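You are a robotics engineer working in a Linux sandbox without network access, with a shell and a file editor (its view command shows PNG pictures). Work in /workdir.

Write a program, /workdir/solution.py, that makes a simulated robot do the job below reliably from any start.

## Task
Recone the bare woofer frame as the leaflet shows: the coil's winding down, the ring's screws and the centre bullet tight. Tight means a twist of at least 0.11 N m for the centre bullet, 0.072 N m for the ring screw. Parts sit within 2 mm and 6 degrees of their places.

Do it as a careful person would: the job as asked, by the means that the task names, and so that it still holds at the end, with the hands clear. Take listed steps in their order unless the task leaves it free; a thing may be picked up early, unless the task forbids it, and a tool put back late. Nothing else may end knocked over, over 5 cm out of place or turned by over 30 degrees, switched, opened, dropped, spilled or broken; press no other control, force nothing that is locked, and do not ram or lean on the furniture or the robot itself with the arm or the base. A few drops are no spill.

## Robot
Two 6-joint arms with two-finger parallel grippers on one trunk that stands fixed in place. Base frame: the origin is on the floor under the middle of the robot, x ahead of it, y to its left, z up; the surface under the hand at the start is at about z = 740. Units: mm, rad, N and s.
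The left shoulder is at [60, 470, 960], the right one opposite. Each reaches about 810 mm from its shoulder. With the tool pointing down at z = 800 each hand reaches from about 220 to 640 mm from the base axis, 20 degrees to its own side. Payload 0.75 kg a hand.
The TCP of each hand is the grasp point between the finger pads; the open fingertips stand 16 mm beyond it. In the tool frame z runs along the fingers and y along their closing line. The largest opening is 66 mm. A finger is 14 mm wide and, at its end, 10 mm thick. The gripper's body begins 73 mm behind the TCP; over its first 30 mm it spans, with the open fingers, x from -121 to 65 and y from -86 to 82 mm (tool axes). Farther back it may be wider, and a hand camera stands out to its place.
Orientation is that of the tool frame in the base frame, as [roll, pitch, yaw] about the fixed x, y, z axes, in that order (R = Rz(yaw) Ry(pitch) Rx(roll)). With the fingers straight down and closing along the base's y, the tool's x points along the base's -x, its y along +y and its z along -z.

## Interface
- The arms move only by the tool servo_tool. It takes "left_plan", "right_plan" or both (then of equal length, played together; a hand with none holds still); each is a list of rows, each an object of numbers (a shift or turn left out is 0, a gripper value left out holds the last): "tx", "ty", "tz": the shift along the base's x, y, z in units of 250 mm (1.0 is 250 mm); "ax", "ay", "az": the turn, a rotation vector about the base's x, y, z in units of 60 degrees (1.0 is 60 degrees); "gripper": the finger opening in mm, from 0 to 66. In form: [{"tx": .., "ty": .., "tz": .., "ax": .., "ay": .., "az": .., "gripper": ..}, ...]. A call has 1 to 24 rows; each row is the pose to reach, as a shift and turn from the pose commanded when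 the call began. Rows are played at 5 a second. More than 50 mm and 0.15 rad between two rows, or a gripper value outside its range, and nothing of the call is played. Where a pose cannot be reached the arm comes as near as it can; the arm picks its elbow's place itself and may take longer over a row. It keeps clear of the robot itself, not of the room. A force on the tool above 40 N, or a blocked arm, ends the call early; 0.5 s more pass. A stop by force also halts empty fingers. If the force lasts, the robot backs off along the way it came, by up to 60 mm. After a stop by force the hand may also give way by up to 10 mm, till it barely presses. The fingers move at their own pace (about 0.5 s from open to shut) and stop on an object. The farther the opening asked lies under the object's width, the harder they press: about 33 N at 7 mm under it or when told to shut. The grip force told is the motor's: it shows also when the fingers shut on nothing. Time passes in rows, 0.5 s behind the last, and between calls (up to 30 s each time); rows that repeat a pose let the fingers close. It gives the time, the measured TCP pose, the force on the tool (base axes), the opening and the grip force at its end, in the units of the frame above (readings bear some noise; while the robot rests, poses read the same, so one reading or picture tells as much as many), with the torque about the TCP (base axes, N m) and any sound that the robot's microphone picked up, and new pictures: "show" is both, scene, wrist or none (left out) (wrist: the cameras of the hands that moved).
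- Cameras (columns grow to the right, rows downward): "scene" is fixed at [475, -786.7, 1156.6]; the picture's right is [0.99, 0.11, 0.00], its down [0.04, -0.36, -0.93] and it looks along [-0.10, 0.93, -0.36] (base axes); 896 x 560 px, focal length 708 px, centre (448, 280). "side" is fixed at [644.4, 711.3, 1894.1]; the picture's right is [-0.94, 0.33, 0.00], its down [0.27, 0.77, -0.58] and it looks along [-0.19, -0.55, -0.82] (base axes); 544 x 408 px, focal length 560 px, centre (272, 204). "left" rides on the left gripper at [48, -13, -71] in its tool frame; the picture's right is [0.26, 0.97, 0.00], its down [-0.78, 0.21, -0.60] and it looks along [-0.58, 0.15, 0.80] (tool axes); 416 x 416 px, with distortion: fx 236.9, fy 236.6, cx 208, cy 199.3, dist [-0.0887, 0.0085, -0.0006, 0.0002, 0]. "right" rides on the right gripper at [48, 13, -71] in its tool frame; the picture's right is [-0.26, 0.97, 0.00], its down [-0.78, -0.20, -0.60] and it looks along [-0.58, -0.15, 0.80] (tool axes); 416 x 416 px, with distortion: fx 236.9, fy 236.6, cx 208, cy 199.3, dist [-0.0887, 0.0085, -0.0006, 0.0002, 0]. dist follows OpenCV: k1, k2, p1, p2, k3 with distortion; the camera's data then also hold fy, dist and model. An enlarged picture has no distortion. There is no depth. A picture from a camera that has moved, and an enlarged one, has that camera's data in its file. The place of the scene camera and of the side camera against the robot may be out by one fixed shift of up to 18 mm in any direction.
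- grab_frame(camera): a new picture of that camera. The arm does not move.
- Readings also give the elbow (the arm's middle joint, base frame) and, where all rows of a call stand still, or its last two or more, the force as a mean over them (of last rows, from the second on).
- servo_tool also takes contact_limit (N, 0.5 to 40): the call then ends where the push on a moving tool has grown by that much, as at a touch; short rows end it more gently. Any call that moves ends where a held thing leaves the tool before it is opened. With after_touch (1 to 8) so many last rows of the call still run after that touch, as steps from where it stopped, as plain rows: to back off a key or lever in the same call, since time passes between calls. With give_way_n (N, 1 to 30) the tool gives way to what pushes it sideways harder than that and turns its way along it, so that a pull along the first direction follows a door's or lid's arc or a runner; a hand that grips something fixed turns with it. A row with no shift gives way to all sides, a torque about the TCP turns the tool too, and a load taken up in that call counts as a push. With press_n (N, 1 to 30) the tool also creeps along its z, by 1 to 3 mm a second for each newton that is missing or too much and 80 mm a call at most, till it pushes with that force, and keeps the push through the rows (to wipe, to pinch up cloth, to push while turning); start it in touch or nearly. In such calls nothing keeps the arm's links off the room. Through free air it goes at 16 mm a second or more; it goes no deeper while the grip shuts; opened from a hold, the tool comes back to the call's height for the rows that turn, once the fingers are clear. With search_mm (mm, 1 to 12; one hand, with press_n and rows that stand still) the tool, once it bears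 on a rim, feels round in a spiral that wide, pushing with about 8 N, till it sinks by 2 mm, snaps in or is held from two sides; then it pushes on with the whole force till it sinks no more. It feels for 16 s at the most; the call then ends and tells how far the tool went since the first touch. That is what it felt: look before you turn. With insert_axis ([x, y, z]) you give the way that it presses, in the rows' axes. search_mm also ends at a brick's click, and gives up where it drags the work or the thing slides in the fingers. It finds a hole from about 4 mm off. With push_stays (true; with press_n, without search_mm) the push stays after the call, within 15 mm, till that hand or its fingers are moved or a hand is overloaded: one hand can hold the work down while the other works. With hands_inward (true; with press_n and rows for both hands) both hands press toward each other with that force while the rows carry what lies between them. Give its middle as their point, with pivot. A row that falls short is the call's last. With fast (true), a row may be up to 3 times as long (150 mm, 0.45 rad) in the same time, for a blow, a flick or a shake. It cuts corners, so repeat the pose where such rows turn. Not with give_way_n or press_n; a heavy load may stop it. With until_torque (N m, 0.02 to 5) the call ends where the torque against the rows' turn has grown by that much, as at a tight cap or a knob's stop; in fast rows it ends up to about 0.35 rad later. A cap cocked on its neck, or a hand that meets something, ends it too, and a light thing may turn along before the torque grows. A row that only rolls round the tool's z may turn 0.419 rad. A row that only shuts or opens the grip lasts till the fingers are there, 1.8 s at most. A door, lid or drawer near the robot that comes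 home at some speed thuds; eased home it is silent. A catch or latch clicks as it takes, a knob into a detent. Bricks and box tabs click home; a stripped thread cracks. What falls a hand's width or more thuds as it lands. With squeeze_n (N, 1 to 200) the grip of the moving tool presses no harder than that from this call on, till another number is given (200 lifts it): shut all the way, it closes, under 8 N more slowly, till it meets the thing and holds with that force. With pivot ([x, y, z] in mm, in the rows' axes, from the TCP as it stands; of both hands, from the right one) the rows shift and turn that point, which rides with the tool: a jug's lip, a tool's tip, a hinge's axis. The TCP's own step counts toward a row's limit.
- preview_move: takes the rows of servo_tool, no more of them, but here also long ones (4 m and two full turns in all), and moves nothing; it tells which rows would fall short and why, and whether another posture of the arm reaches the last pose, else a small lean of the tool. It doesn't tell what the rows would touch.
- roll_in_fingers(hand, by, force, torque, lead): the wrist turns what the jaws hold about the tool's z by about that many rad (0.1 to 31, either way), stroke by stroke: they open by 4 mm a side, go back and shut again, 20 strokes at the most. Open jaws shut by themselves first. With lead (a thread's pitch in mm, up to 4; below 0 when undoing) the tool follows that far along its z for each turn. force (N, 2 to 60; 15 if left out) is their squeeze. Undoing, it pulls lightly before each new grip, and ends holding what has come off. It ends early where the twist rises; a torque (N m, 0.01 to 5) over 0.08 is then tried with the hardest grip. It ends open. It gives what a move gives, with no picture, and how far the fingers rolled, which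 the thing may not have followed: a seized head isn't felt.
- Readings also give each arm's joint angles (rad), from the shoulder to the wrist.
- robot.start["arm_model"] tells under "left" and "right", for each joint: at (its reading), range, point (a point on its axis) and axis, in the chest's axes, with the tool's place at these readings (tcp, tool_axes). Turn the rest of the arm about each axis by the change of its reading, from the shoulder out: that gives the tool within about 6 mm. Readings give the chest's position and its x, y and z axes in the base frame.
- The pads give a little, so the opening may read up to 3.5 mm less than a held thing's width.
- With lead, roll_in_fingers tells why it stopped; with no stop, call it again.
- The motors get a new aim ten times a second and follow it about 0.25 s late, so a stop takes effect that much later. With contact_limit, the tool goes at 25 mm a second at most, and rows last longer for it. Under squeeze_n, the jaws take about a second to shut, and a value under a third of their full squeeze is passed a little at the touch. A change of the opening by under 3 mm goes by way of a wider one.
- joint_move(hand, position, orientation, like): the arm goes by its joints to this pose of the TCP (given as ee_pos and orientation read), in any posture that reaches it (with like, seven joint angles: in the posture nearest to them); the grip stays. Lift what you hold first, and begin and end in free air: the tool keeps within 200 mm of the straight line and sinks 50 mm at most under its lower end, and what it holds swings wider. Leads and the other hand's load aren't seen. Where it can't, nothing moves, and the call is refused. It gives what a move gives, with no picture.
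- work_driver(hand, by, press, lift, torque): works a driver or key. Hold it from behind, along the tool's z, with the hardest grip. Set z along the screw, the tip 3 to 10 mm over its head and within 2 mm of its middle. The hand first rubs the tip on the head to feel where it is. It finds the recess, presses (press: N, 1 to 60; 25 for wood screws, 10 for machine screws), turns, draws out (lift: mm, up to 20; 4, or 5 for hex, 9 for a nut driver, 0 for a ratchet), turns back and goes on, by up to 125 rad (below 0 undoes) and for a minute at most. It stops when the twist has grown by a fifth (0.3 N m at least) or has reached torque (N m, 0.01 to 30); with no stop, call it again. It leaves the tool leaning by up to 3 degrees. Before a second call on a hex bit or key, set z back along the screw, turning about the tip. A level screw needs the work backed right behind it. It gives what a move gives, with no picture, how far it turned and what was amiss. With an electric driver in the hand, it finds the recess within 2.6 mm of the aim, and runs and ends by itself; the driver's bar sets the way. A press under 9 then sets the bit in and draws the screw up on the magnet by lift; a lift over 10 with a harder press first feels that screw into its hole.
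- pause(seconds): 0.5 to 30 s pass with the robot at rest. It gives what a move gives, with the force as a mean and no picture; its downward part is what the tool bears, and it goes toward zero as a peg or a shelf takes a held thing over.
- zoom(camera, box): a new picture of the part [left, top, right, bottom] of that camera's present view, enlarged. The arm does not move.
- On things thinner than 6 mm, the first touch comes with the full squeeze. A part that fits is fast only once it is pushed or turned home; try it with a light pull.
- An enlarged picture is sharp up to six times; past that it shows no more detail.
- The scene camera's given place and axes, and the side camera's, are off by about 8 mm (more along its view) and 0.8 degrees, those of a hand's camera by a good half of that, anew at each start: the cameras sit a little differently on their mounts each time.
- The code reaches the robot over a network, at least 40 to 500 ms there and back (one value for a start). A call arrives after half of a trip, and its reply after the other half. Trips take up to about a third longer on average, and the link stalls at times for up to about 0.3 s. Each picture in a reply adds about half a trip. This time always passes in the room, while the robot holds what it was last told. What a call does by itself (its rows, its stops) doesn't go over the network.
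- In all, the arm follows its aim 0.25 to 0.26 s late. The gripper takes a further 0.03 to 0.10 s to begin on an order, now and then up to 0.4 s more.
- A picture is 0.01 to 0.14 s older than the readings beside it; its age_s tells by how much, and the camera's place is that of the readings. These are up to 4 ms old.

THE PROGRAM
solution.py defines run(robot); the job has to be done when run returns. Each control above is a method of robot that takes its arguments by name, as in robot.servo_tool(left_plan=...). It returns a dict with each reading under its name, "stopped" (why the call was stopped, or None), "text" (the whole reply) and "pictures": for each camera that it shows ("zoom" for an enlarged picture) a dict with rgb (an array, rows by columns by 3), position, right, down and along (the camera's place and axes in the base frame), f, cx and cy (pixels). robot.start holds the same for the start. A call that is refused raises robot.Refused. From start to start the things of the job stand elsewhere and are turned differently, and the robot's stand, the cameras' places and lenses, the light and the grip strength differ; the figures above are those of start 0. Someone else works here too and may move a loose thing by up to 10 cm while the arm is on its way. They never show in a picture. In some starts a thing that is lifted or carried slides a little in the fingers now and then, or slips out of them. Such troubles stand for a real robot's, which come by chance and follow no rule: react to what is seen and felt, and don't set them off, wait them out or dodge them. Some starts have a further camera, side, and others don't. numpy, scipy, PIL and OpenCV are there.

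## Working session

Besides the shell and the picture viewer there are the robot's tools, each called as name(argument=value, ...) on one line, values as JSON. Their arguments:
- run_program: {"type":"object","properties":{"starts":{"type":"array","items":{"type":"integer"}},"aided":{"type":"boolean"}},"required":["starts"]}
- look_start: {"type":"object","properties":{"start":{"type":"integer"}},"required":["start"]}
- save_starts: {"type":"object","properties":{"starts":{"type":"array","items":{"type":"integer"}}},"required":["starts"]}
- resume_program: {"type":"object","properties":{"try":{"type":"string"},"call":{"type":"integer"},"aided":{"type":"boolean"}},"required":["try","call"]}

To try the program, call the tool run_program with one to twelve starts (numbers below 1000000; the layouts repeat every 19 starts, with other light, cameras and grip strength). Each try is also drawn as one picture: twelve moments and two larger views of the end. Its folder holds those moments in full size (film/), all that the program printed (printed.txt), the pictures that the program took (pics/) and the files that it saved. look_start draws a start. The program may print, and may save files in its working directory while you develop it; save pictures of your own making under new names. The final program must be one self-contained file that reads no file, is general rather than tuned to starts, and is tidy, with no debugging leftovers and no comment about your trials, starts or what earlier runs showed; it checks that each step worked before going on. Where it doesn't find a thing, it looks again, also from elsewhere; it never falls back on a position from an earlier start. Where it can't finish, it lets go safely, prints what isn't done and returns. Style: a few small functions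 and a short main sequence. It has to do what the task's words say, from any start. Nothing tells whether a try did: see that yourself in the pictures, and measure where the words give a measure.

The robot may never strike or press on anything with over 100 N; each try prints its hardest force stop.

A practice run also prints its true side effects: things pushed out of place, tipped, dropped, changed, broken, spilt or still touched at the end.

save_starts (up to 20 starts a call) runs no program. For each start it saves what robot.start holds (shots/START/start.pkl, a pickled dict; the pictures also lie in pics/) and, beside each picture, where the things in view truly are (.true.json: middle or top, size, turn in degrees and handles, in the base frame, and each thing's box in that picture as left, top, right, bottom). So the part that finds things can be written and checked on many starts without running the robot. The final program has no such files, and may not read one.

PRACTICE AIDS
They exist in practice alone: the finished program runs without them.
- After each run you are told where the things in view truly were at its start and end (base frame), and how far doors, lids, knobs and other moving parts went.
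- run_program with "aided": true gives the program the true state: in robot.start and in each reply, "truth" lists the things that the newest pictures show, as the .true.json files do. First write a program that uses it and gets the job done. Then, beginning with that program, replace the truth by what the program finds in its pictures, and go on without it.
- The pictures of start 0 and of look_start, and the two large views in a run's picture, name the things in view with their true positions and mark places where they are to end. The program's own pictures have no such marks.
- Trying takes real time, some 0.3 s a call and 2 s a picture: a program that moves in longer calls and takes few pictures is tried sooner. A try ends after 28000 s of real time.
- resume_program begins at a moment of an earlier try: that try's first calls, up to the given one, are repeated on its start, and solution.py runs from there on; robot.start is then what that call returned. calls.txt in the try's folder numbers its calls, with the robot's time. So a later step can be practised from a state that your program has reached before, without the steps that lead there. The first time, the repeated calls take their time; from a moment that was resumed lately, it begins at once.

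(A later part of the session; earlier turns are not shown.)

View /workdir/v/a.png

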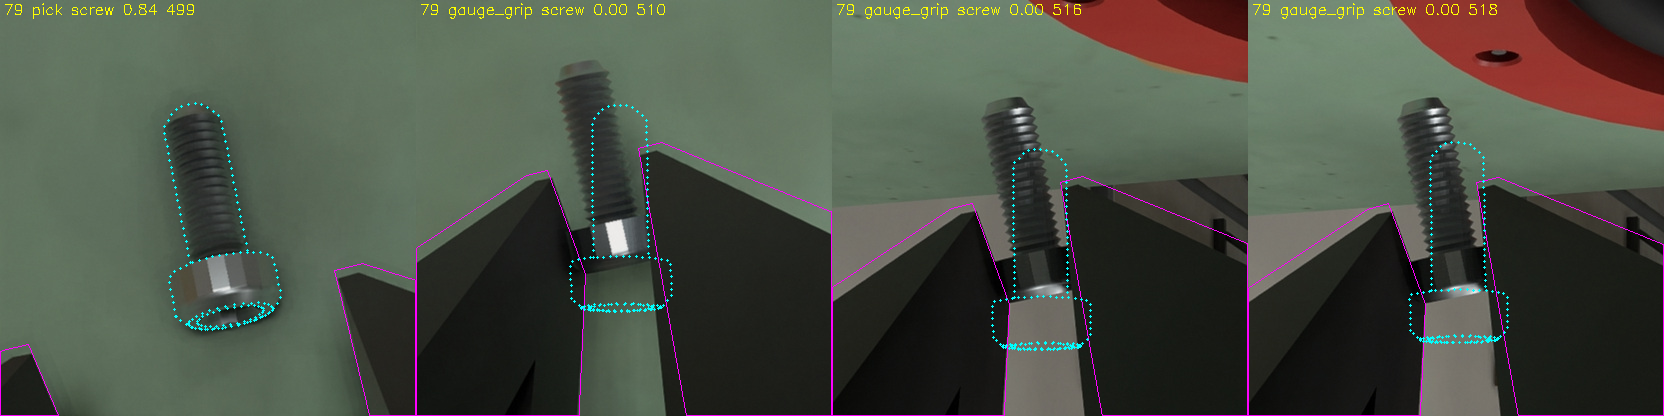

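```bash
cd /workdir && wc -l src/*.py && cat src/a_geometry.py src/b_arm.py src/c_parts.py
```

```text
   91 src/a_geometry.py
  182 src/b_arm.py
  149 src/c_parts.py
  137 src/d_vision.py
  149 src/e_finding.py
  201 src/f_planning.py
   69 src/g_calibrate.py
  111 src/h_survey.py
  247 src/i_handling.py
   60 src/z_main.py
 1396 total
"""Recone the woofer: coil, spider, cone, clamp ring, four screws, centre bullet.

The arms' readings are off by millimetres and degrees, so each arm is first calibrated on the woofer
frame with its hand camera. Parts are located, on the bench and in the fingers, by fitting their outlines.
Lengths are in mm; poses are 4 x 4 matrices in the base frame.
"""
from contextlib import suppress
from dataclasses import dataclass
from itertools import combinations, islice, product, zip_longest

import cv2
import numpy as np
from scipy.optimize import least_squares, linear_sum_assignment
from scipy.spatial.transform import Rotation

BENCH = 740.0
RIM = 805.0
UP = np.array([0.0, 0.0, 1.0])
CHANCE = np.random.default_rng(0)
inv, norm = np.linalg.inv, np.linalg.norm


class Trouble(Exception):
    """A step could not be done."""


# ---------------------------------------------------------------- geometry

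def turn(vector):
    return cv2.Rodrigues(np.array(vector, float))[0]


def turn_vector(rotation):
    return Rotation.from_matrix(rotation).as_rotvec()


def about_y(angle):
    return turn([0, angle, 0])


def about_z(angle):
    return turn([0, 0, angle])


def pose(position=(0, 0, 0), rotation=None):
    matrix = np.eye(4)
    matrix[:3, 3] = position
    if rotation is not None:
        matrix[:3, :3] = rotation
    return matrix


def nudged(matrix, step):
    """The pose shifted by step[:3] and turned about its own origin by step[3:], both in the outer axes."""
    return pose(matrix[:3, 3] + step[:3], turn(step[3:]) @ matrix[:3, :3])


def shifted(matrix, shift):
    return pose(matrix[:3, 3] + shift, matrix[:3, :3])


def gap(start, end):
    """The step that nudges one pose onto another."""
    return np.r_[end[:3, 3] - start[:3, 3], turn_vector(end[:3, :3] @ start[:3, :3].T)]


def placed(matrix, points):
    return np.asarray(points, float) @ matrix[:3, :3].T + matrix[:3, 3]


def heading(vector):
    return np.arctan2(vector[1], vector[0])


def level(angle):
    return np.stack([np.cos(angle), np.sin(angle), np.zeros_like(angle)], -1)


def wrapped(angle, period=2 * np.pi):
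    return (angle + period / 2) % period - period / 2


def post(x, y, top, radius=0.0, depth=0.0, width=0.0):
    """An upright obstacle: all that lies within the radius of a rectangle."""
    return x, y, top, radius, depth / 2, width / 2


def hand_down(yaw, tilt=0.0):
    """Fingers down, leaning by tilt about their closing line so that they point toward yaw."""
    return about_z(yaw) @ about_y(np.pi - tilt)


# ---------------------------------------------------------------- arms

UPPER_ARM, UPPER_ARM_BEND, FOREARM, HAND = 305.85, 0.196, 300.0, 199.8
REACH = 597.0
JOINT_GIVE = np.array([4.0, 7.5, 5.0, 25.0, 13.0, 0.0]) / 1000  # rad of lag for each N m
LEAD_UP = np.array([1.5, 8.0, 5.0, 2.0, 4.0, 2.0]) / 1000  # lag at which friction lets a joint go
LEAD_DOWN = np.array([1.5, 22.0, 5.0, 2.0, 4.0, 2.0]) / 1000
EASE = np.array([0, -30.5, -6.5, 0, 0, 0]) / 1000  # how far the command is ahead where friction bears none of the arm's weight
TIP = np.array([3.3, 0, 16])  # the middle of the fingers' ends
ROW_UNITS = np.repeat([250, np.pi / 3], 3)
DEGREE = np.pi / 180
ERROR_SPREAD = np.r_[np.array([1, 1, 1, 3, 3, 3]) * DEGREE, [4.0] * 3, [0.5 * DEGREE] * 2, [4.0] * 3, [0.5 * DEGREE] * 3]


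def forward(q):
    """The tool's pose, seen from the shoulder, at these six joint angles."""
    waist, pitch = about_z(q[0]), q[1] + q[2]
    wrist = waist @ (UPPER_ARM * about_y(q[1] + UPPER_ARM_BEND)[:, 2] + FOREARM * about_y(pitch)[:, 2])
    rotation = waist @ about_y(pitch) @ about_z(q[3]) @ about_y(q[4]) @ about_z(q[5])
    return pose(wrist + HAND * rotation[:, 2], rotation)


def backward(tool):
    """The joint angles, elbow up, for a tool pose seen from the shoulder."""
    wrist = tool[:3, 3] - HAND * tool[:3, 2]
    span = min(norm(wrist), UPPER_ARM + FOREARM - 1e-3)
    bend = np.arccos((span ** 2 - UPPER_ARM ** 2 - FOREARM ** 2) / (2 * UPPER_ARM * FOREARM))
    upper = np.arctan2(norm(wrist[:2]), wrist[2]) - np.arctan2(FOREARM * np.sin(bend), UPPER_ARM + FOREARM * np.cos(bend))
    rest = (about_z(heading(wrist)) @ about_y(upper + bend)).T @ tool[:3, :3]
    return np.array([heading(wrist), upper - UPPER_ARM_BEND, bend + UPPER_ARM_BEND, heading(rest[:, 2]),
                     np.arccos(np.clip(rest[2, 2], -1, 1)), np.arctan2(rest[2, 1], -rest[2, 0])])


def jacobian(q):
    return np.array([gap(forward(q), forward(q + step)) for step in np.eye(6) * 1e-5]).T / 1e-5


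def lead(travel):
    """How far the command must run ahead of joints that are to travel this way."""
    return np.where(travel > 0, LEAD_UP, LEAD_DOWN) * np.clip(travel / 0.004, -1, 1)


def camera_pose(picture):
    axes = np.array([picture["right"], picture["down"], picture["along"]]).T
    return pose(picture["position"], Rotation.from_matrix(axes).as_matrix())


class Arm:
    """One arm. Its poses are true ones: the readings, corrected by the calibrated errors."""

    def __init__(self, robot, name):
        self.robot, self.name = robot, name
        self.side = 1 if name == "left" else -1
        self.shoulder = np.array(robot.start["arm_model"][name]["point"][1]) + robot.start["chest position"]
        self.error = np.zeros(len(ERROR_SPREAD))
        self.load, self.sightings, self.resting = None, [], False
        self.lens = robot.start["pictures"][name]
        self.note(robot.start)
        self.command = forward(self.q)
        self.mount = inv(shifted(forward(self.q), self.shoulder)) @ camera_pose(self.lens)

    def note(self, reply):
        rotation = Rotation.from_euler("xyz", reply[self.name + "_orientation"]).as_matrix()
        self.q = backward(pose(reply[self.name + "_ee_pos"] - self.shoulder, rotation))
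        self.opening, self.angles = reply[self.name + "_gripper_width"], list(reply[self.name + "_joint angles"])
        self.reply, self.force = reply, np.array(reply[self.name + "_wrist_force"])
        moment = reply[self.name + "_moment"] - np.cross(HAND * rotation[:, 2], self.force) / 1000
        self.lag = -JOINT_GIVE * (jacobian(self.q).T @ np.r_[self.force / 1000, moment])
        return reply

    def base(self, error):
        return pose(self.shoulder + error[6:9], turn([error[9], error[10], 0]))

    def tool(self, q=None, error=None):
        q, error = self.q if q is None else q, self.error if error is None else error
        return self.base(error) @ forward(q + error[:6])

    def eye(self, error=None):
        """The hand camera's pose in the tool frame."""
        return nudged(self.mount, (self.error if error is None else error)[11:])

    def joints(self, tool):
        return backward(inv(self.base(self.error)) @ tool) - self.error[:6]

    def span(self, tool):
        """How far the wrist is from the shoulder at this pose."""
        return norm(tool[:3, 3] - HAND * tool[:3, 2] - self.shoulder - self.error[6:9])

    def awkwardness(self, tool):
        """Small where the arm is at ease in this pose, and infinite where it is out of reach."""
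        if not 200 < self.span(tool) < REACH:
            return np.inf
        q = self.joints(tool)
        if q[1] > 1.2 or abs(q[3]) > 1.6 or not 0.3 < q[4] < 2.1 or abs(q[5]) > 2.85:
            return np.inf
        return 0.03 * abs(q[3]) + 0.015 * abs(q[5]) + 0.3 * max(0, (self.span(tool) - 555) / 30) ** 2

    def play(self, steps, gripper=None, **options):
        """Plays rows given as steps, in mm and rad, from the present command."""
        rows = [dict(zip(("tx", "ty", "tz", "ax", "ay", "az"), map(float, step / ROW_UNITS))) for step in steps]
        if gripper is not None:
            rows = [dict(row, gripper=float(gripper)) for row in rows]
        reply = self.note(self.robot.servo_tool(**{self.name + "_plan": rows}, **options))
        self.command = nudged(self.command, steps[-1])
        if self.load and self.opening < 0.35 * self.load.shape.width:
            lost, self.load = self.load, None
            raise Trouble(f"the {lost.shape.name} slipped out of the fingers")
        return reply

    def order(self, command, like):
        """Commands a pose outright, as the arm reads it. Only from here to the next stop is the command known exactly."""
        position, angles = command[:3, 3] + self.shoulder, Rotation.from_matrix(command[:3, :3]).as_euler("xyz")
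        self.note(self.robot.joint_move(hand=self.name, position=position.tolist(), orientation=angles.tolist(), like=like))
        self.command = command

    def follow(self, path, **options):
        """Plays a path of joint angles, leading each joint so that friction does not bend it."""
        for first in range(0, len(path), 22):
            part, command = [self.q] + path[first:first + 22], forward(self.q + self.lag)
            steps = [gap(command, forward(b + lead((b - a) * len(path)))) for a, b in zip(part, part[1:])]
            if self.play([steps[0] / 2] + steps + steps[-1:], **options)["stopped"]:
                return False
        return True

    def line(self, goal, pace=25.0, start=None):
        start = self.tool() if start is None else start
        step = gap(start, goal)
        count = int(max(norm(step[:3]) / pace, norm(step[3:]) / 0.09)) + 1
        return [self.joints(nudged(start, step * (i + 1) / count)) for i in range(count)]

    def arc(self, goal, start=None):
        start, end = self.q if start is None else self.joints(start), self.joints(goal)
        poses = [forward(q) for q in np.linspace(start, end, 9)]
        steps = np.array([gap(a, b) for a, b in zip(poses, poses[1:])])
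        count = int(8 * max(norm(steps[:, :3], axis=1).max() / 28, norm(steps[:, 3:], axis=1).max() / 0.11)) + 1
        return list(np.linspace(start, end, count + 1)[1:])

    def move(self, goal, pace=25.0, **options):
        return self.follow(self.line(goal, pace), **options)

    def stride(self, goal, way, length):
        """One short step along a way. It also takes off half of what the fingers' ends, or the held part, are off the line to a pose."""
        front = self.load.at if self.load else pose(TIP)
        miss = gap(self.tool() @ front, goal @ front)
        step = np.r_[0.55 * (miss[:3] - miss[:3] @ way * way) + length * way, 0.3 * miss[3:]]
        step = gap(self.tool(), nudged(self.tool() @ front, step) @ inv(front))
        self.play([step / 2, step])

    def approach(self, goal, way=-UP, till=0.0, push=3.0, pace=5.0):
        """Strides on till the hand is only so far short of a pose, or something bears it with this push; returns how far it is."""
        friction = 1000 * LEAD_DOWN[1] / JOINT_GIVE[1] / norm(placed(goal, [0, 0, -HAND])[:2] - self.shoulder[:2])
        short = [gap(self.tool(), goal)[:3] @ way]
        while short[-1] > till + 0.7 and len(short) < 30:
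            self.stride(goal, way, (short[-1] - till) / np.ceil((short[-1] - till) / pace))
            short.append(gap(self.tool(), goal)[:3] @ way)
            patience = 3 if self.force[2] > friction + push else 8
            if self.reply["stopped"] or len(short) >= patience and short[-patience] - short[-1] < 1.5:
                break
        return short[-1]

    def hover(self, goal):
        """Homes in on a near pose by waist and wrist. The shoulder is only urged toward its height, so that a touch bends nothing."""
        weights = np.array([1, 1, 0.5, 15, 15, 15])
        for count in range(4):
            miss = gap(self.tool(), goal)
            if count and norm(miss[:2]) < 0.7 and miss[2] > -3:
                break
            effect = jacobian(self.q + self.error[:6]) * [1, 0, 0, 1, 1, 1] * weights[:, None]
            travel = np.clip(np.linalg.lstsq(effect, miss * [1, 1, 0, 1, 1, 1] * weights, rcond=None)[0], -0.03, 0.03)
            aim = self.q + travel + EASE * (0.3 + self.span(goal) / 760)
            aim[1:3] += np.clip(-0.006 * miss[2], -0.011, 0.023), self.joints(goal)[2] - self.q[2]
            led, eased = (gap(self.command, forward(aim + share * lead(travel))) for share in (1, 0))
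            self.play([led, led, eased])

    def relax(self):
        """Stops pushing: the command goes most of the way to where the arm is."""
        step = 0.6 * gap(forward(self.q + self.lag), forward(self.q))
        self.play([step / 2, step, step])

    def grip(self, opening, **options):
        return self.play([np.zeros(6)] * 2, gripper=opening, **options)


# ---------------------------------------------------------------- the parts

# Edge colours are mixes of red, green and blue that rise where an outline is crossed outward.
BRIGHTER = np.array([1, 1, 1]) / 3
GREENER = np.array([-1, 1, 0.0])
BLUER = np.array([-0.5, -0.5, 1])
NEAR, FAR, ALL = 1, -1, 0

# Tones are greenness, blueness and brightness against the bench's: their middles and their spreads.
BARE = (0, 0, 0), (0.07, 0.07, 0.7)
BLACK = (-0.16, 0.07, -0.85), (0.12, 0.12, 0.5)
RED = (-1.07, -0.5, -0.3), (0.35, 0.3, 1)
YELLOW = (-0.38, -0.97, -0.5), (0.2, 0.3, 1)
AMBER = (-0.47, -0.68, -0.5), (0.15, 0.22, 0.8)
WOOD = (-0.39, -0.45, -0.05), (0.12, 0.15, 0.5)
STEEL = (-0.14, 0.05, 0), (0.08, 0.07, 0.7)
PAPER = (-0.17, 0, 0.25), (0.08, 0.1, 0.4)


def silhouette(body, eye, spacing):
    """Points round a convex turned body as seen from eye, and the outward normals of the planes of sight there."""
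    rims = np.vstack([radius * level(np.linspace(0, 2 * np.pi, 32, endpoint=False)) + z * UP for radius, z in body])
    axes = np.linalg.svd([rims.mean(axis=0) - eye])[2]
    seen = (rims - eye) @ axes.T
    corners = rims[cv2.convexHull(np.float32(seen[:, 1:] / seen[:, :1]), returnPoints=False)[:, 0]]
    sides = np.roll(corners, -1, axis=0) - corners
    ends = np.cumsum(norm(sides @ axes[1:].T, axis=1))
    along = np.interp(np.arange(0, ends[-1], spacing), np.r_[0, ends], np.arange(len(ends) + 1))
    which = along.astype(int)
    points = corners[which] + (along - which)[:, None] * sides[which]
    normals = np.cross(points - eye, sides[which])
    return points, normals * np.sign(normals @ (eye - rims.mean(axis=0)))[:, None]


@dataclass(eq=False)
class Shape:
    """A turned part, with its origin under its middle. Heights in the woofer count from the frame's foot."""
    name: str
    radius: float
    height: float
    mark: tuple  # its tone, and the height and the two radii at which that shows from above
    circles: list = ()  # edges: radius, z, side that shows, colour, and a middle if off the axis
    bodies: list = ()  # convex bodies whose silhouettes show, the upper first, each as its corners (radius, z)
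    holes: tuple = ()  # how many there are on the hole circle, their height and the colour that stands out there
    least: float = 0.4  # the share of its outline that must be found
    stands: float = 0  # how high over the bench it waits
    leans: float = 0  # and how far from level
    lies: float = 0  # the tilt at which it lies if it can fall over
    slant: float = 0.55  # how far the hand may lean in the woofer
    grip_height: float = 0  # where the fingers end on it
    width: float = 0  # how wide it is there
    entry: float = 0  # the height of its bottom where it first meets the woofer
    seat: float = 0  # where it comes to rest
    drop: float = -3  # how high over that the fingers stop lowering it
    proud: float = 2.5  # how high over it they may be held up
    push: float = 3  # how hard they then push
    home: float = 0  # where it is tight, if it has a thread
    thread: float = 0  # the angle that takes it there
    sunk: float = 0  # how much of it the woofer then hides
    turn_height: float = 0  # where in the woofer the fingers end as they begin to turn it
    torque: float = 0  # the twist that it must hold against, over and above the wrist's friction of about 0.13 N m
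    pace: float = 0  # the angle of a row in trying that
    cinch: float = 0  # and the angle by which it is then turned on

    def hull(self):
        rim = self.radius * level(np.linspace(0, 2 * np.pi, 16, endpoint=False))
        return np.vstack([rim, rim + self.height * UP])

    def resting(self, spot, headings):
        """The poses in which it can stand or lie over a spot."""
        yield pose(spot)
        for angle in np.linspace(0, 2 * np.pi, headings * bool(self.lies), endpoint=False):
            lowest = (np.vstack(self.bodies) @ [-np.sin(self.lies), np.cos(self.lies)]).min()
            yield pose(spot - self.height / 2 * level(angle) - lowest * UP, about_z(angle) @ about_y(self.lies))

    def outline(self, eye, lowest=0):
        """Points on the edges seen from eye, the outward normals of the planes of sight there, and their colours."""
        points, normals, colours = [np.zeros((0, 3))], [np.zeros((0, 3))], []
        for radius, z, side, colour, *middle in self.circles:
            outward = level(np.linspace(0, 2 * np.pi, int(24 + 2 * radius), endpoint=False))
            spots = radius * outward + z * UP + sum(middle)
            across = np.cross(np.cross(UP, outward), eye - spots) * np.sign(eye[2] - z)
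            seen = side * np.sum(outward * (eye - spots), axis=1) * (eye[2] - z) >= 0 if side else np.full(len(spots), eye[2] > z)
            points += [spots[seen]]
            normals += [across[seen]]
            colours += [colour] * seen.sum()
        for body in self.bodies:
            spots, across = silhouette(body, eye, self.radius / 8)
            seen = ((spots - eye) @ normals[-1].T > 0).any(axis=1) | (body is self.bodies[0])
            points += [spots[seen]]
            normals += [across[seen]]
            colours += [GREENER] * seen.sum()
        shown = np.vstack(points)[:, 2] >= lowest
        return np.vstack(points)[shown], np.vstack(normals)[shown], np.array(colours)[shown]


HOLE_CIRCLE = 68.0
HOLES = HOLE_CIRCLE * level(np.pi / 4 * np.arange(8))
INSERTS = HOLES[::2]
FRAME = Shape("frame", 75, 72, (BLACK, 65, 63, 74),
              [(74.7, 65, FAR, BRIGHTER), (74.7, 54, NEAR, BRIGHTER)]
              + [(4.66, 65, ALL, -BRIGHTER, spot) for spot in INSERTS] + [(3.26, 65, ALL, BRIGHTER, spot) for spot in INSERTS],
              holes=(4, 65, -BLUER))
COIL = Shape("coil", 14.5, 40, (AMBER, 39, 11, 15),
             [(12.4, 40, ALL, BRIGHTER)], [[(14.3, 0.5), (14.3, 40)]],
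             lies=1.571, slant=0.6, grip_height=27, width=28.6, entry=26, seat=12, sunk=15)
SPIDER = Shape("spider", 29, 8, (YELLOW, 4, 16, 28),
               [(28.6, 2, FAR, BLUER), (28.7, 0.3, NEAR, BLUER), (18.5, 8, ALL, -BRIGHTER), (15, 8, ALL, BRIGHTER)],
               stands=10, slant=0.45, grip_height=3.3, width=37, entry=52, seat=34)
CONE = Shape("cone", 61.5, 28, (BLACK, 20, 28, 60),
             [(61.2, 22, FAR, BRIGHTER), (61.2, 19.5, NEAR, BRIGHTER), (21, 28, ALL, -BRIGHTER), (18.5, 28, ALL, BRIGHTER)],
             stands=4, leans=0.2, slant=0.45, grip_height=17, width=42, entry=52, seat=42, sunk=23)
RING = Shape("ring", 75, 8, (RED, 6, 60, 74),
             [(74.8, 7.6, FAR, GREENER), (74.8, 0, NEAR, GREENER), (58.6, 7.6, NEAR, -GREENER), (58.6, 0, FAR, -GREENER)]
             + [(3.3, 7.6, NEAR, BRIGHTER, spot) for spot in HOLES],
             holes=(8, 7.6, -BRIGHTER), grip_height=1.5, width=16.2, entry=72, seat=65, drop=2.5, proud=6.2)
RINGED_FRAME = Shape("frame", 75, 78, (RED, 72, 60, 74), [(radius, z + 65, *rest) for radius, z, *rest in RING.circles],
                     holes=(8, 72.6, -BRIGHTER))
HOLE = Shape("hole", 3.2, 0, (RED, 0, 3, 6), [(3.15, 0, ALL, BRIGHTER)], least=0.55)
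SCREW = Shape("screw", 4.5, 18, (STEEL, 15, 0, 4.5), [(3.6, 18, ALL, BRIGHTER), (2.85, 18, ALL, BRIGHTER)],
              [[(4.5, 14), (4.5, 17.1), (3.6, 18)], [(1.5, 0), (2.47, 1.1), (2.47, 14)]],
              least=0.6, lies=1.42, slant=1.1, grip_height=13, width=8.6, entry=73, seat=64, proud=4.5, push=0.5,
              home=59, thread=38.2, sunk=13, turn_height=75.5, torque=0.03, pace=0.4, cinch=2.4)
BULLET = Shape("bullet", 11.5, 74, (STEEL, 64, 0, 10), bodies=[[(11.5, 0), (11.5, 59), (10, 65), (6.2, 70.5), (2, 74)]],
               least=0.3, lies=1.571, slant=0.9, grip_height=48, width=23, entry=52, seat=30, home=26, thread=25, sunk=46,
               turn_height=80, torque=0.06, pace=0.06, cinch=0.12)


class Part:
    """A thing of the job, where it was last seen, and how much of it is hidden from below."""

    def __init__(self, shape, at, sunk=0):
        self.shape, self.at, self.sunk, self.turned = shape, at, sunk, 0.0

    def middle(self):
        return placed(self.at, self.shape.height / 2 * UP)

    def hull(self):
        return placed(self.at, self.shape.hull())

    def post(self):
        return post(*self.middle()[:2], self.hull()[:, 2].max(), norm((self.hull() - self.middle())[:, :2], axis=1).max())

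    def like_poses(self):
        """Its pose, turned about its axis in the ways that make no difference."""
        count = self.shape.holes[0] if self.shape.holes else 36 if abs(self.at[2, 2]) > 0.9 else 2
        return [self.at @ pose(rotation=about_z(2 * np.pi * i / count)) for i in range(count)]
```

```bash
cd /workdir && cat src/f_planning.py src/g_calibrate.py src/h_survey.py
```

```text
# ---------------------------------------------------------------- keeping clear

def box_points(low, high, spacing=20):
    """Points on the faces of a box."""
    axes = [np.linspace(a, b, int((b - a) / spacing) + 2) for a, b in zip(low, high)]
    points = np.stack(np.meshgrid(*axes), -1).reshape(-1, 3)
    return points[((points == low) | (points == high)).any(axis=1)]


HAND_BODY = np.vstack([box_points(*box) for box in (
    ((-47, -86, -108), (37, 86, -73)), ((35, -28, -95), (65, 28, -66)),
    ((-132, -30, -165), (-40, 30, -95)), ((-35, -30, -225), (30, 30, -108)))])
FINGER_BODY = np.vstack([np.linspace([x0, y0, 16], [x1, y1, -52], 9) for x0, x1 in ((-2, -25), (9, 30)) for y0, y1 in ((0, 0), (4, 32))])
STAND = post(0, 0, 835, depth=340, width=1400)
UNSEEN = [post(0, 0, 970, 2000)]


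def hand_points(arm, tool, opening):
    """Points on the fingers, the hand, what it holds and the forearm's underside."""
    q, finger = arm.joints(tool), FINGER_BODY + [0, opening / 2, 0]
    elbow = arm.shoulder + about_z(q[0]) @ (UPPER_ARM * about_y(q[1] + UPPER_ARM_BEND)[:, 2])
    forearm = np.linspace(placed(tool, [0, 0, -HAND]), elbow, 12)[:, None] + 25 * np.vstack([level(q[0] + np.array([-1.57, 1.57])), -UP])
    load = [arm.load.hull()] if arm.load else []
    return np.vstack([placed(tool, np.vstack([finger, finger * [1, -1, 1], HAND_BODY, *load])), forearm.reshape(-1, 3)])


class Room:
    """The arms and what stands before them: the woofer, loose parts, fixtures and the leaflet."""

    def __init__(self, robot):
        self.arms = [Arm(robot, "left"), Arm(robot, "right")]
        self.woofer, self.parts, self.free, self.examined, self.whim = None, [], [], [], 0.0
        self.wanted = [COIL, SPIDER, CONE, RING, SCREW, SCREW, SCREW, SCREW, BULLET]
        self.fixtures, self.leaflet = UNSEEN, ([0], [900])

    def other(self, arm):
        return self.arms[arm is self.arms[0]]

    def posts(self, skip=()):
        return np.array(self.fixtures + [part.post() for part in self.parts + [self.woofer] if part and part not in skip])

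    def inside(self, part):
        """Whether a part is in or on the woofer."""
        return norm((part.middle() - self.woofer.middle())[:2]) < FRAME.radius and part.middle()[2] > BENCH + 25

    def loose(self, shape):
        return [part for part in self.parts if part.shape is shape]

    def missing(self, shape):
        return self.wanted.count(shape) - len(self.loose(shape))

    def add(self, part):
        if part and all(norm(part.middle() - other.middle()) > 7 for other in self.loose(part.shape)):
            self.parts.append(part)

    def crowding(self, points, posts, margin=20.0):
        """0 where the points keep the margin from the posts, the robot's stand and the leaflet; 1 or more where they touch."""
        (x, y, z), (middle_x, middle_y, top, radius, half_x, half_y) = points.T, np.vstack([posts, STAND]).T[:, :, None]
        beyond = np.array([abs(x - middle_x) - half_x, abs(y - middle_y) - half_y])
        aside = np.hypot(*np.maximum(beyond, 0)) + np.minimum(beyond.max(axis=0), 0)
        gaps = np.vstack([np.maximum(aside - radius, z - top),
                          np.maximum(0.87 * (np.interp(y, *self.leaflet) + 0.55 * (z - BENCH) - x), z - 1010)])
        return np.sum(np.maximum(1 - gaps.min(axis=1) / margin, 0) ** 3)


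def hidden(arm, room, tool, target, posts):
    """0 where the hand's camera has a free sight of a point from this pose; 1 or more where something stands between."""
    beside = posts[norm(posts[:, :2] - target[:2], axis=1) > posts[:, 3]]
    return room.crowding(np.linspace(target, (tool @ arm.eye())[:3, 3], 16)[3:], beside, 10)


def lifted(arm, tool, height):
    """The pose raised to this height, and drawn toward the shoulder as far as the reach needs."""
    tool = shifted(tool, max(0, height - tool[2, 3]) * UP)
    wrist = placed(tool, [0, 0, -HAND]) - arm.shoulder
    return shifted(tool, -level(heading(wrist)) * max(0, norm(wrist[:2]) - np.sqrt((REACH - 18) ** 2 - wrist[2] ** 2)))


def route(arm, room, goal):
    """The legs that lead up, across and down to a pose, no higher than is needed to keep clear."""
    routes, start, posts = [], arm.tool(), room.posts()
    for height in (830, 870, 910, 960, 1010, 1060, 1110):
        first, second = lifted(arm, start, height), lifted(arm, goal, height)
        legs = [arm.line(first), arm.arc(second, first), arm.line(goal, start=second)]
        crowding = [room.crowding(hand_points(arm, arm.tool(q), arm.opening), posts, 35) for leg in legs for q in leg]
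        routes.append((max(crowding) + height / 5000, legs))
        if max(crowding) <= max(crowding[0], crowding[-1]):
            break
    return min(routes, key=lambda option: option[0])[1]


def go(arm, room, goal):
    for _ in range(3):
        if all(abs(leg[-1] - arm.q).max() < 0.02 or arm.follow(leg) for leg in route(arm, room, goal)):
            return
    raise Trouble(f"the {arm.name} arm was stopped on its way: {arm.reply['stopped']}")


def aimed(arm, target, rotation, distance):
    """The tool pose of this rotation whose camera sees target at this distance, just past the fingertips."""
    eye = arm.eye()
    sight = eye[:3, 3] + distance * (eye[:3, 2] + 0.1 * eye[:3, 1])
    return pose(target - rotation @ sight, rotation)


def rest(arm, room):
    """Takes an arm out of the way, to where its camera watches the middle of the bench."""
    if not arm.resting:
        go(arm, room, aimed(arm, np.array([370, 0, RIM]), hand_down(-1.44 * arm.side, 0.28), 577))
        arm.grip(66)
        arm.resting = True


def travel(arm, room, goal):
    rest(room.other(arm), room)
    arm.resting = False
    go(arm, room, goal)


# ---------------------------------------------------------------- choosing grips

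def standoff(tool):
    """Where the hand waits and looks before it goes in."""
    return shifted(tool @ pose([0, 0, -50]), 15 * UP)


def breadth(shape, grip):
    """How much room a part takes between the fingers."""
    return shape.width + shape.height * abs(grip[2, 1])


def easiest(arm, room, part, grip, skip=()):
    """Of the part's like poses, the one that suits a grip best, with its cost: 1 or more where the hand touches something."""
    best, inside = (np.inf, part.at), room.inside(part)
    posts = room.posts([part, *skip] + [room.woofer] * int(inside))
    upright = np.cos(part.shape.slant) if inside else 0.4
    options = [(arm.awkwardness(at @ grip) + room.whim * CHANCE.random(), at) for at in part.like_poses() if -(at @ grip)[2, 2] > upright]
    for cost, at in sorted(options, key=lambda option: option[0]):
        tool = at @ grip
        if cost < best[0] and arm.span(standoff(tool)) < REACH and placed(tool, HAND_BODY)[:, 2].min() > BENCH + 6:
            passing = [tool] + [lifted(arm, standoff(tool), height) for height in (0, 900, 960, 1020)]
            cost += room.crowding(np.vstack([hand_points(arm, there, breadth(part.shape, grip) + 14) for there in passing]), posts)
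            cost += room.crowding(placed(tool, HAND_BODY), np.array([room.woofer.post()]), 12)
            cost += 0.3 * min(hidden(arm, room, standoff(tool), part.middle(), posts), 1)
            best = min(best, (cost, at), key=lambda option: option[0])
    return best


def grip_on(shape, tilt, skew=0.0, side=0):
    """A tool pose in the part's frame. On a part that lies it may be turned askew."""
    lean = abs(np.sin(tilt))
    rotation = turn(skew * about_y(-shape.lies * np.sign(tilt))[:, 2]) @ hand_down(0, tilt)
    spot = np.array([0, side * 66.7, shape.grip_height])
    spot += rotation[:, 2] * min(shape.radius / 2, 3.5) * lean ** 2 if shape.lies else 2.5 * lean * UP
    return pose(rotation=about_z(np.pi / 8 * bool(side))) @ pose(spot - rotation @ TIP, rotation)


def stops_for(room, part):
    """Poses in which a part could wait on the bare bench."""
    free = [spot for spot in room.free if not room.crowding(spot[None], room.posts([part]), part.shape.radius + 35)]
    return [Part(part.shape, at) for spot in unlike(free, 6, tuple) for at in part.shape.resting(spot, 6)]


def choose(room, parts, places, skews):
    """The cost, arm, part and grip of the easiest move, and its goal: a place's number, or a stop on the bench on the way there."""
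    def costs(group, skip=()):
        return np.array([[easiest(arm, room, part, grip_on(shape, tilt, skew, side), skip)[0] + bias * abs(tilt) + abs(skew) / 3
                          for arm, tilt, skew, side in ways] for part in group]).reshape(-1, len(ways))

    shape = parts[0].shape
    tilts = [0, 8, 16, 24, 32, 40, 50, 60, -15, -30] + [-40, -50, -60, 80, -80, 100, -100, 120, -120, 135] * bool(shape.lies)
    ways = list(product(room.arms, np.radians(tilts), skews, (-1, 1) if shape is RING else (0,)))
    bias = 0.6 if shape is RING else 0.2
    picks, sets = costs(parts), costs([Part(shape, room.woofer.at @ place) for place in places], parts)
    # A screw must not go in askew, nor with the camera right over its head.
    sets += [np.inf if skew else 1.0 * (-0.75 < tilt < 0) for _, tilt, skew, _ in ways] if shape is SCREW else 0
    direct = picks[:, None] + sets
    pairs = zip(*linear_sum_assignment(np.minimum(direct.min(axis=2), 10)))
    row, goal = min(pairs, key=lambda pair: direct[pair].min())
    part, cost, way = parts[row], direct[row, goal].min(), direct[row, goal].argmin()
    if cost > 1.5 and picks[row].min() < cost - 0.5:
        stops = stops_for(room, part)
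        halts = costs(stops, [part])
        totals = picks[row] + halts + np.minimum((halts[:, None] + sets).min(axis=(1, 2)), 2)[:, None]
        if totals.min(initial=np.inf) < cost:
            stop, way = np.unravel_index(totals.argmin(), totals.shape)
            cost, goal = totals.min(), stops[stop]
    return cost, ways[way][0], part, grip_on(shape, *ways[way][1:]), goal


def plan(room, parts, places):
    cost, arm, part, grip, goal = choose(room, parts, places, [0])
    if cost > 2 and part.at[2, 2] < 0.5:
        cost, arm, part, grip, goal = choose(room, [part], places, np.arange(-4, 5) * 0.35)
    if cost > 3.5:
        room.parts.remove(part)
        raise Trouble(f"no arm can take the {part.shape.name} to its place")
    part.at = easiest(arm, room, part, grip)[1]
    return arm, part, grip, goal


# ---------------------------------------------------------------- calibration

def viewpoints(arm, room, target, distances):
    """Clear poses from which the hand's camera sees a point."""
    options, posts = [], room.posts()
    for _ in range(4000):
        yaw, lean = heading(target - arm.shoulder) + CHANCE.uniform(-2.6, 2.6), CHANCE.uniform(-0.65, 0.65, 2)
        tool = aimed(arm, target, turn([*lean, 0]) @ hand_down(yaw), CHANCE.uniform(*distances))
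        if (tool @ arm.eye())[2, 2] < -0.62 and tool[0, 3] > 200 and tool[2, 3] > BENCH + 55 and arm.awkwardness(tool) < 0.3:
            options += [tool] * bool(room.crowding(hand_points(arm, tool, 66), posts, 25) + hidden(arm, room, tool, target, posts) == 0)
        if len(options) > 120:
            break
    return options


def unlike(options, count, traits):
    """So many of the options, chosen to differ as much as they can in their traits, and sorted by the last of these."""
    traits, chosen = np.array([traits(option) for option in options]), [0][:len(options)]
    while len(chosen) < min(count, len(options)):
        chosen.append(np.argmax(norm(traits[:, None] - traits[chosen], axis=2).min(axis=1)))
    return [options[i] for i in sorted(chosen, key=lambda i: traits[i, -1])]


def adjust(room, scales):
    """Sets the arms' errors so that all their sightings show one level frame, and puts the woofer there."""
    def unpack(free):
        return free[:-3].reshape(2, -1) * ERROR_SPREAD, nudged(room.woofer.at, np.r_[free[-3:-1] * 30, 0, 0, 0, free[-1] * 0.2])

    def misses(free, scale):
        errors, at = unpack(free)
        return np.concatenate([free] + [tamed(edges.misses(at, error), scale)
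                                        for arm, error in zip(room.arms, errors) for edges in arm.sightings])

    free = np.r_[np.ravel([arm.error / ERROR_SPREAD for arm in room.arms]), 0, 0, 0]
    for scale in scales:
        free = least_squares(misses, free, args=(scale,), max_nfev=4).x
    errors, room.woofer.at = unpack(free)
    for arm, error in zip(room.arms, errors):
        arm.error = error


def sight(arm, room):
    """Adds a sighting of the bare frame from where the hand is."""
    frame, known = Part(FRAME, room.woofer.at), len(arm.sightings) > 1
    view = look(arm, placed(frame.at, 60 * UP), 95 if known else 150)
    if not known or settle(frame, [view], 0.05) < 0.7:
        frame, = find(FRAME, [view], yaw=heading(frame.at[:3, 0]), loose=0.1) or [frame]
    if refit(frame, [view], [1, 1, 2, 0.02, 0.02, 0.02], (1, 0.5), least=0.6):
        arm.sightings.append(Edges(view, frame, frame.at, 0.5))
        if norm(gap(frame.at, room.woofer.at)[:2]) > 4:
            adjust(room, (20, 2))


def calibrate(room, count, distances):
    """Shows the frame to each hand's camera from many postures and from its rest, and fits the arms' errors to that."""
    for arm in room.arms:
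        options = viewpoints(arm, room, placed(room.woofer.at, 65 * UP), distances)
        for tool in unlike(options, count, lambda tool: arm.joints(tool) * [2, 2, 2, 1, 1.5, 1]):
            travel(arm, room, tool)
            sight(arm, room)
        rest(arm, room)
        sight(arm, room)
    adjust(room, (20, 2, 0.7))
    for arm in room.arms:
        agreeing = [np.median(abs(edges.misses(room.woofer.at, arm.error))) < 1 for edges in arm.sightings]
        if sum(agreeing) < max(5, 0.75 * len(agreeing)):
            raise Trouble(f"the {arm.name} camera's views of the frame do not agree")


# ---------------------------------------------------------------- surveying

def overview(room, x, y, box):
    """A view straight down from high over this spot, by the nearer hand."""
    arm = room.arms[y < 0]
    camera = pose([x, y, 1150], about_y(-0.08) @ [[0, -1, 0], [-1, 0, 0], [0, 0, -1]])
    travel(arm, room, camera @ inv(arm.eye()))
    return View(arm, box)


def find_frame(room):
    for y in (85, -85, 260, -260):
        for frame in find(FRAME, [overview(room, 280, y, (30, 0, 386, 356))], loose=0.1):
            return Part(FRAME, pose([*frame.at[:2, 3], BENCH], about_z(heading(frame.at[:3, 0]))))
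    raise Trouble("the woofer frame is not to be seen")


def overviews(room, x=280, shift=0):
    return [overview(room, x, y + shift, (92, 0, 324, 232)) for y in (-85, -220, -360, 350, 220, 85)]


def blank_known(room, views):
    for view in views:
        for part in [room.woofer] + [part for part in room.parts if part.shape is not RING]:
            view.blank(part.hull())


def close_views(room, point, radius):
    """Views of a point from three sides, by the nearer arm that can."""
    for arm in sorted(room.arms, key=lambda arm: norm(arm.shoulder - point)):
        views, options = [], viewpoints(arm, room, point, (140 + radius / 2, 180 + radius / 2))
        for tool in unlike(options, 3, lambda tool: np.r_[3 * (tool @ arm.eye())[:3, 2], 0.2 * arm.joints(tool)[5]]):
            travel(arm, room, tool)
            arm.grip(66)
            views.append(look(arm, point, radius))
        if views:
            return views
    return []


def examine(room, shape, spot, sunk=0):
    """Looks closely at a spot on the bench or in the woofer, and returns the part of this shape that is there."""
    views = close_views(room, spot + shape.height / 3 * UP, max(shape.radius + 25, 0.9 * shape.height))
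    if not views:
        return None
    if spot[2] < BENCH + 1:
        return recognise(shape, [at for height in {0, shape.stands} for at in shape.resting(spot + height * UP, 24)], views)
    upright = [pose(spot + height * UP) for height in (0, 4, 9, 15)]
    leaning = [pose(at[:3, 3], turn(0.25 * level(angle))) for at in upright for angle in np.pi / 4 * np.arange(8)]
    return recognise(shape, upright, views, sunk) or recognise(shape, leaning, views, sunk)


def search(room, shape, views):
    """Examines the spots where a missing part might stand or lie, first those not yet examined."""
    def looks(spot):
        return sum(norm(spot - other) < 10 for other in room.examined)

    blank_known(room, views)
    posts, before = room.posts(room.loose(RING)), len(room.examined)
    likely = [spot for both in zip_longest(*(islice(spots(views, shape, fallen), 8) for fallen in (True, False))) for spot in both]
    for spot in sorted((spot for spot in likely if spot is not None and room.crowding(spot[None], posts, 8) < 0.1), key=looks):
        if room.missing(shape) and len(room.examined) < before + 4 and all(norm(spot - other) > 10 for other in room.examined[before:]):
            room.examined.append(spot)
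            room.add(examine(room, shape, spot))


def survey(room):
    """Finds the fixtures, the free spots and the parts."""
    views, room.parts = overviews(room), []
    room.fixtures, room.leaflet, room.free = find_drivers(views), find_leaflet(views), find_free_spots(views)
    for shape in (CONE, SPIDER, COIL, RING, BULLET, SCREW):
        blank_known(room, views)
        room.parts += find(shape, views, room.missing(shape))
    for shape in filter(room.missing, (CONE, SPIDER, COIL, RING, BULLET)):
        search(room, shape, views)


def gather(room, shape, places):
    """Looks for the missing parts of a shape: over the bench, each time from elsewhere, and at its places in the woofer."""
    search(room, shape, overviews(room, CHANCE.uniform(270, 340), CHANCE.uniform(-50, 50)))
    for place in places:
        if room.missing(shape):
            room.add(examine(room, shape, placed(room.woofer.at, place[:3, 3]), shape.sunk))


def prepare(room):
    """Calibrates the arms from high up, where nothing is in the way, then surveys the bench and calibrates low down."""
    for arm in room.arms:
        arm.sightings = []
    room.fixtures = UNSEEN
    room.woofer = find_frame(room)
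    calibrate(room, 6, (250, 420))
    survey(room)
    calibrate(room, 5, (125, 210))


def watch_woofer(arm, room):
    """Follows the woofer: with the resting hand's camera if it has moved far, and finely with the working hand's."""
    woofer, watcher = room.woofer, room.other(arm)
    seen = Part(woofer.shape, woofer.at)
    views = [eyed(watcher, woofer, 20), eyed(arm, woofer)]
    for view in views * bool(arm.load):
        view.blank(placed(arm.tool(), arm.load.hull()))
    if settle(seen, views[:1]) < 0.5:
        seen, = find(woofer.shape, [eyed(watcher, woofer, 120)], yaw=heading(woofer.at[:3, 0])) or [woofer]
    if norm(gap(woofer.at, seen.at)[:2]) > 1.5:
        woofer.at = seen.at
    woofer.at = woofer.at @ pose(rotation=about_z(hole_angle(woofer, views)))
    refit(woofer, views, [2, 2, 0, 0, 0, 0.02], (2, 1, 0.5))
```

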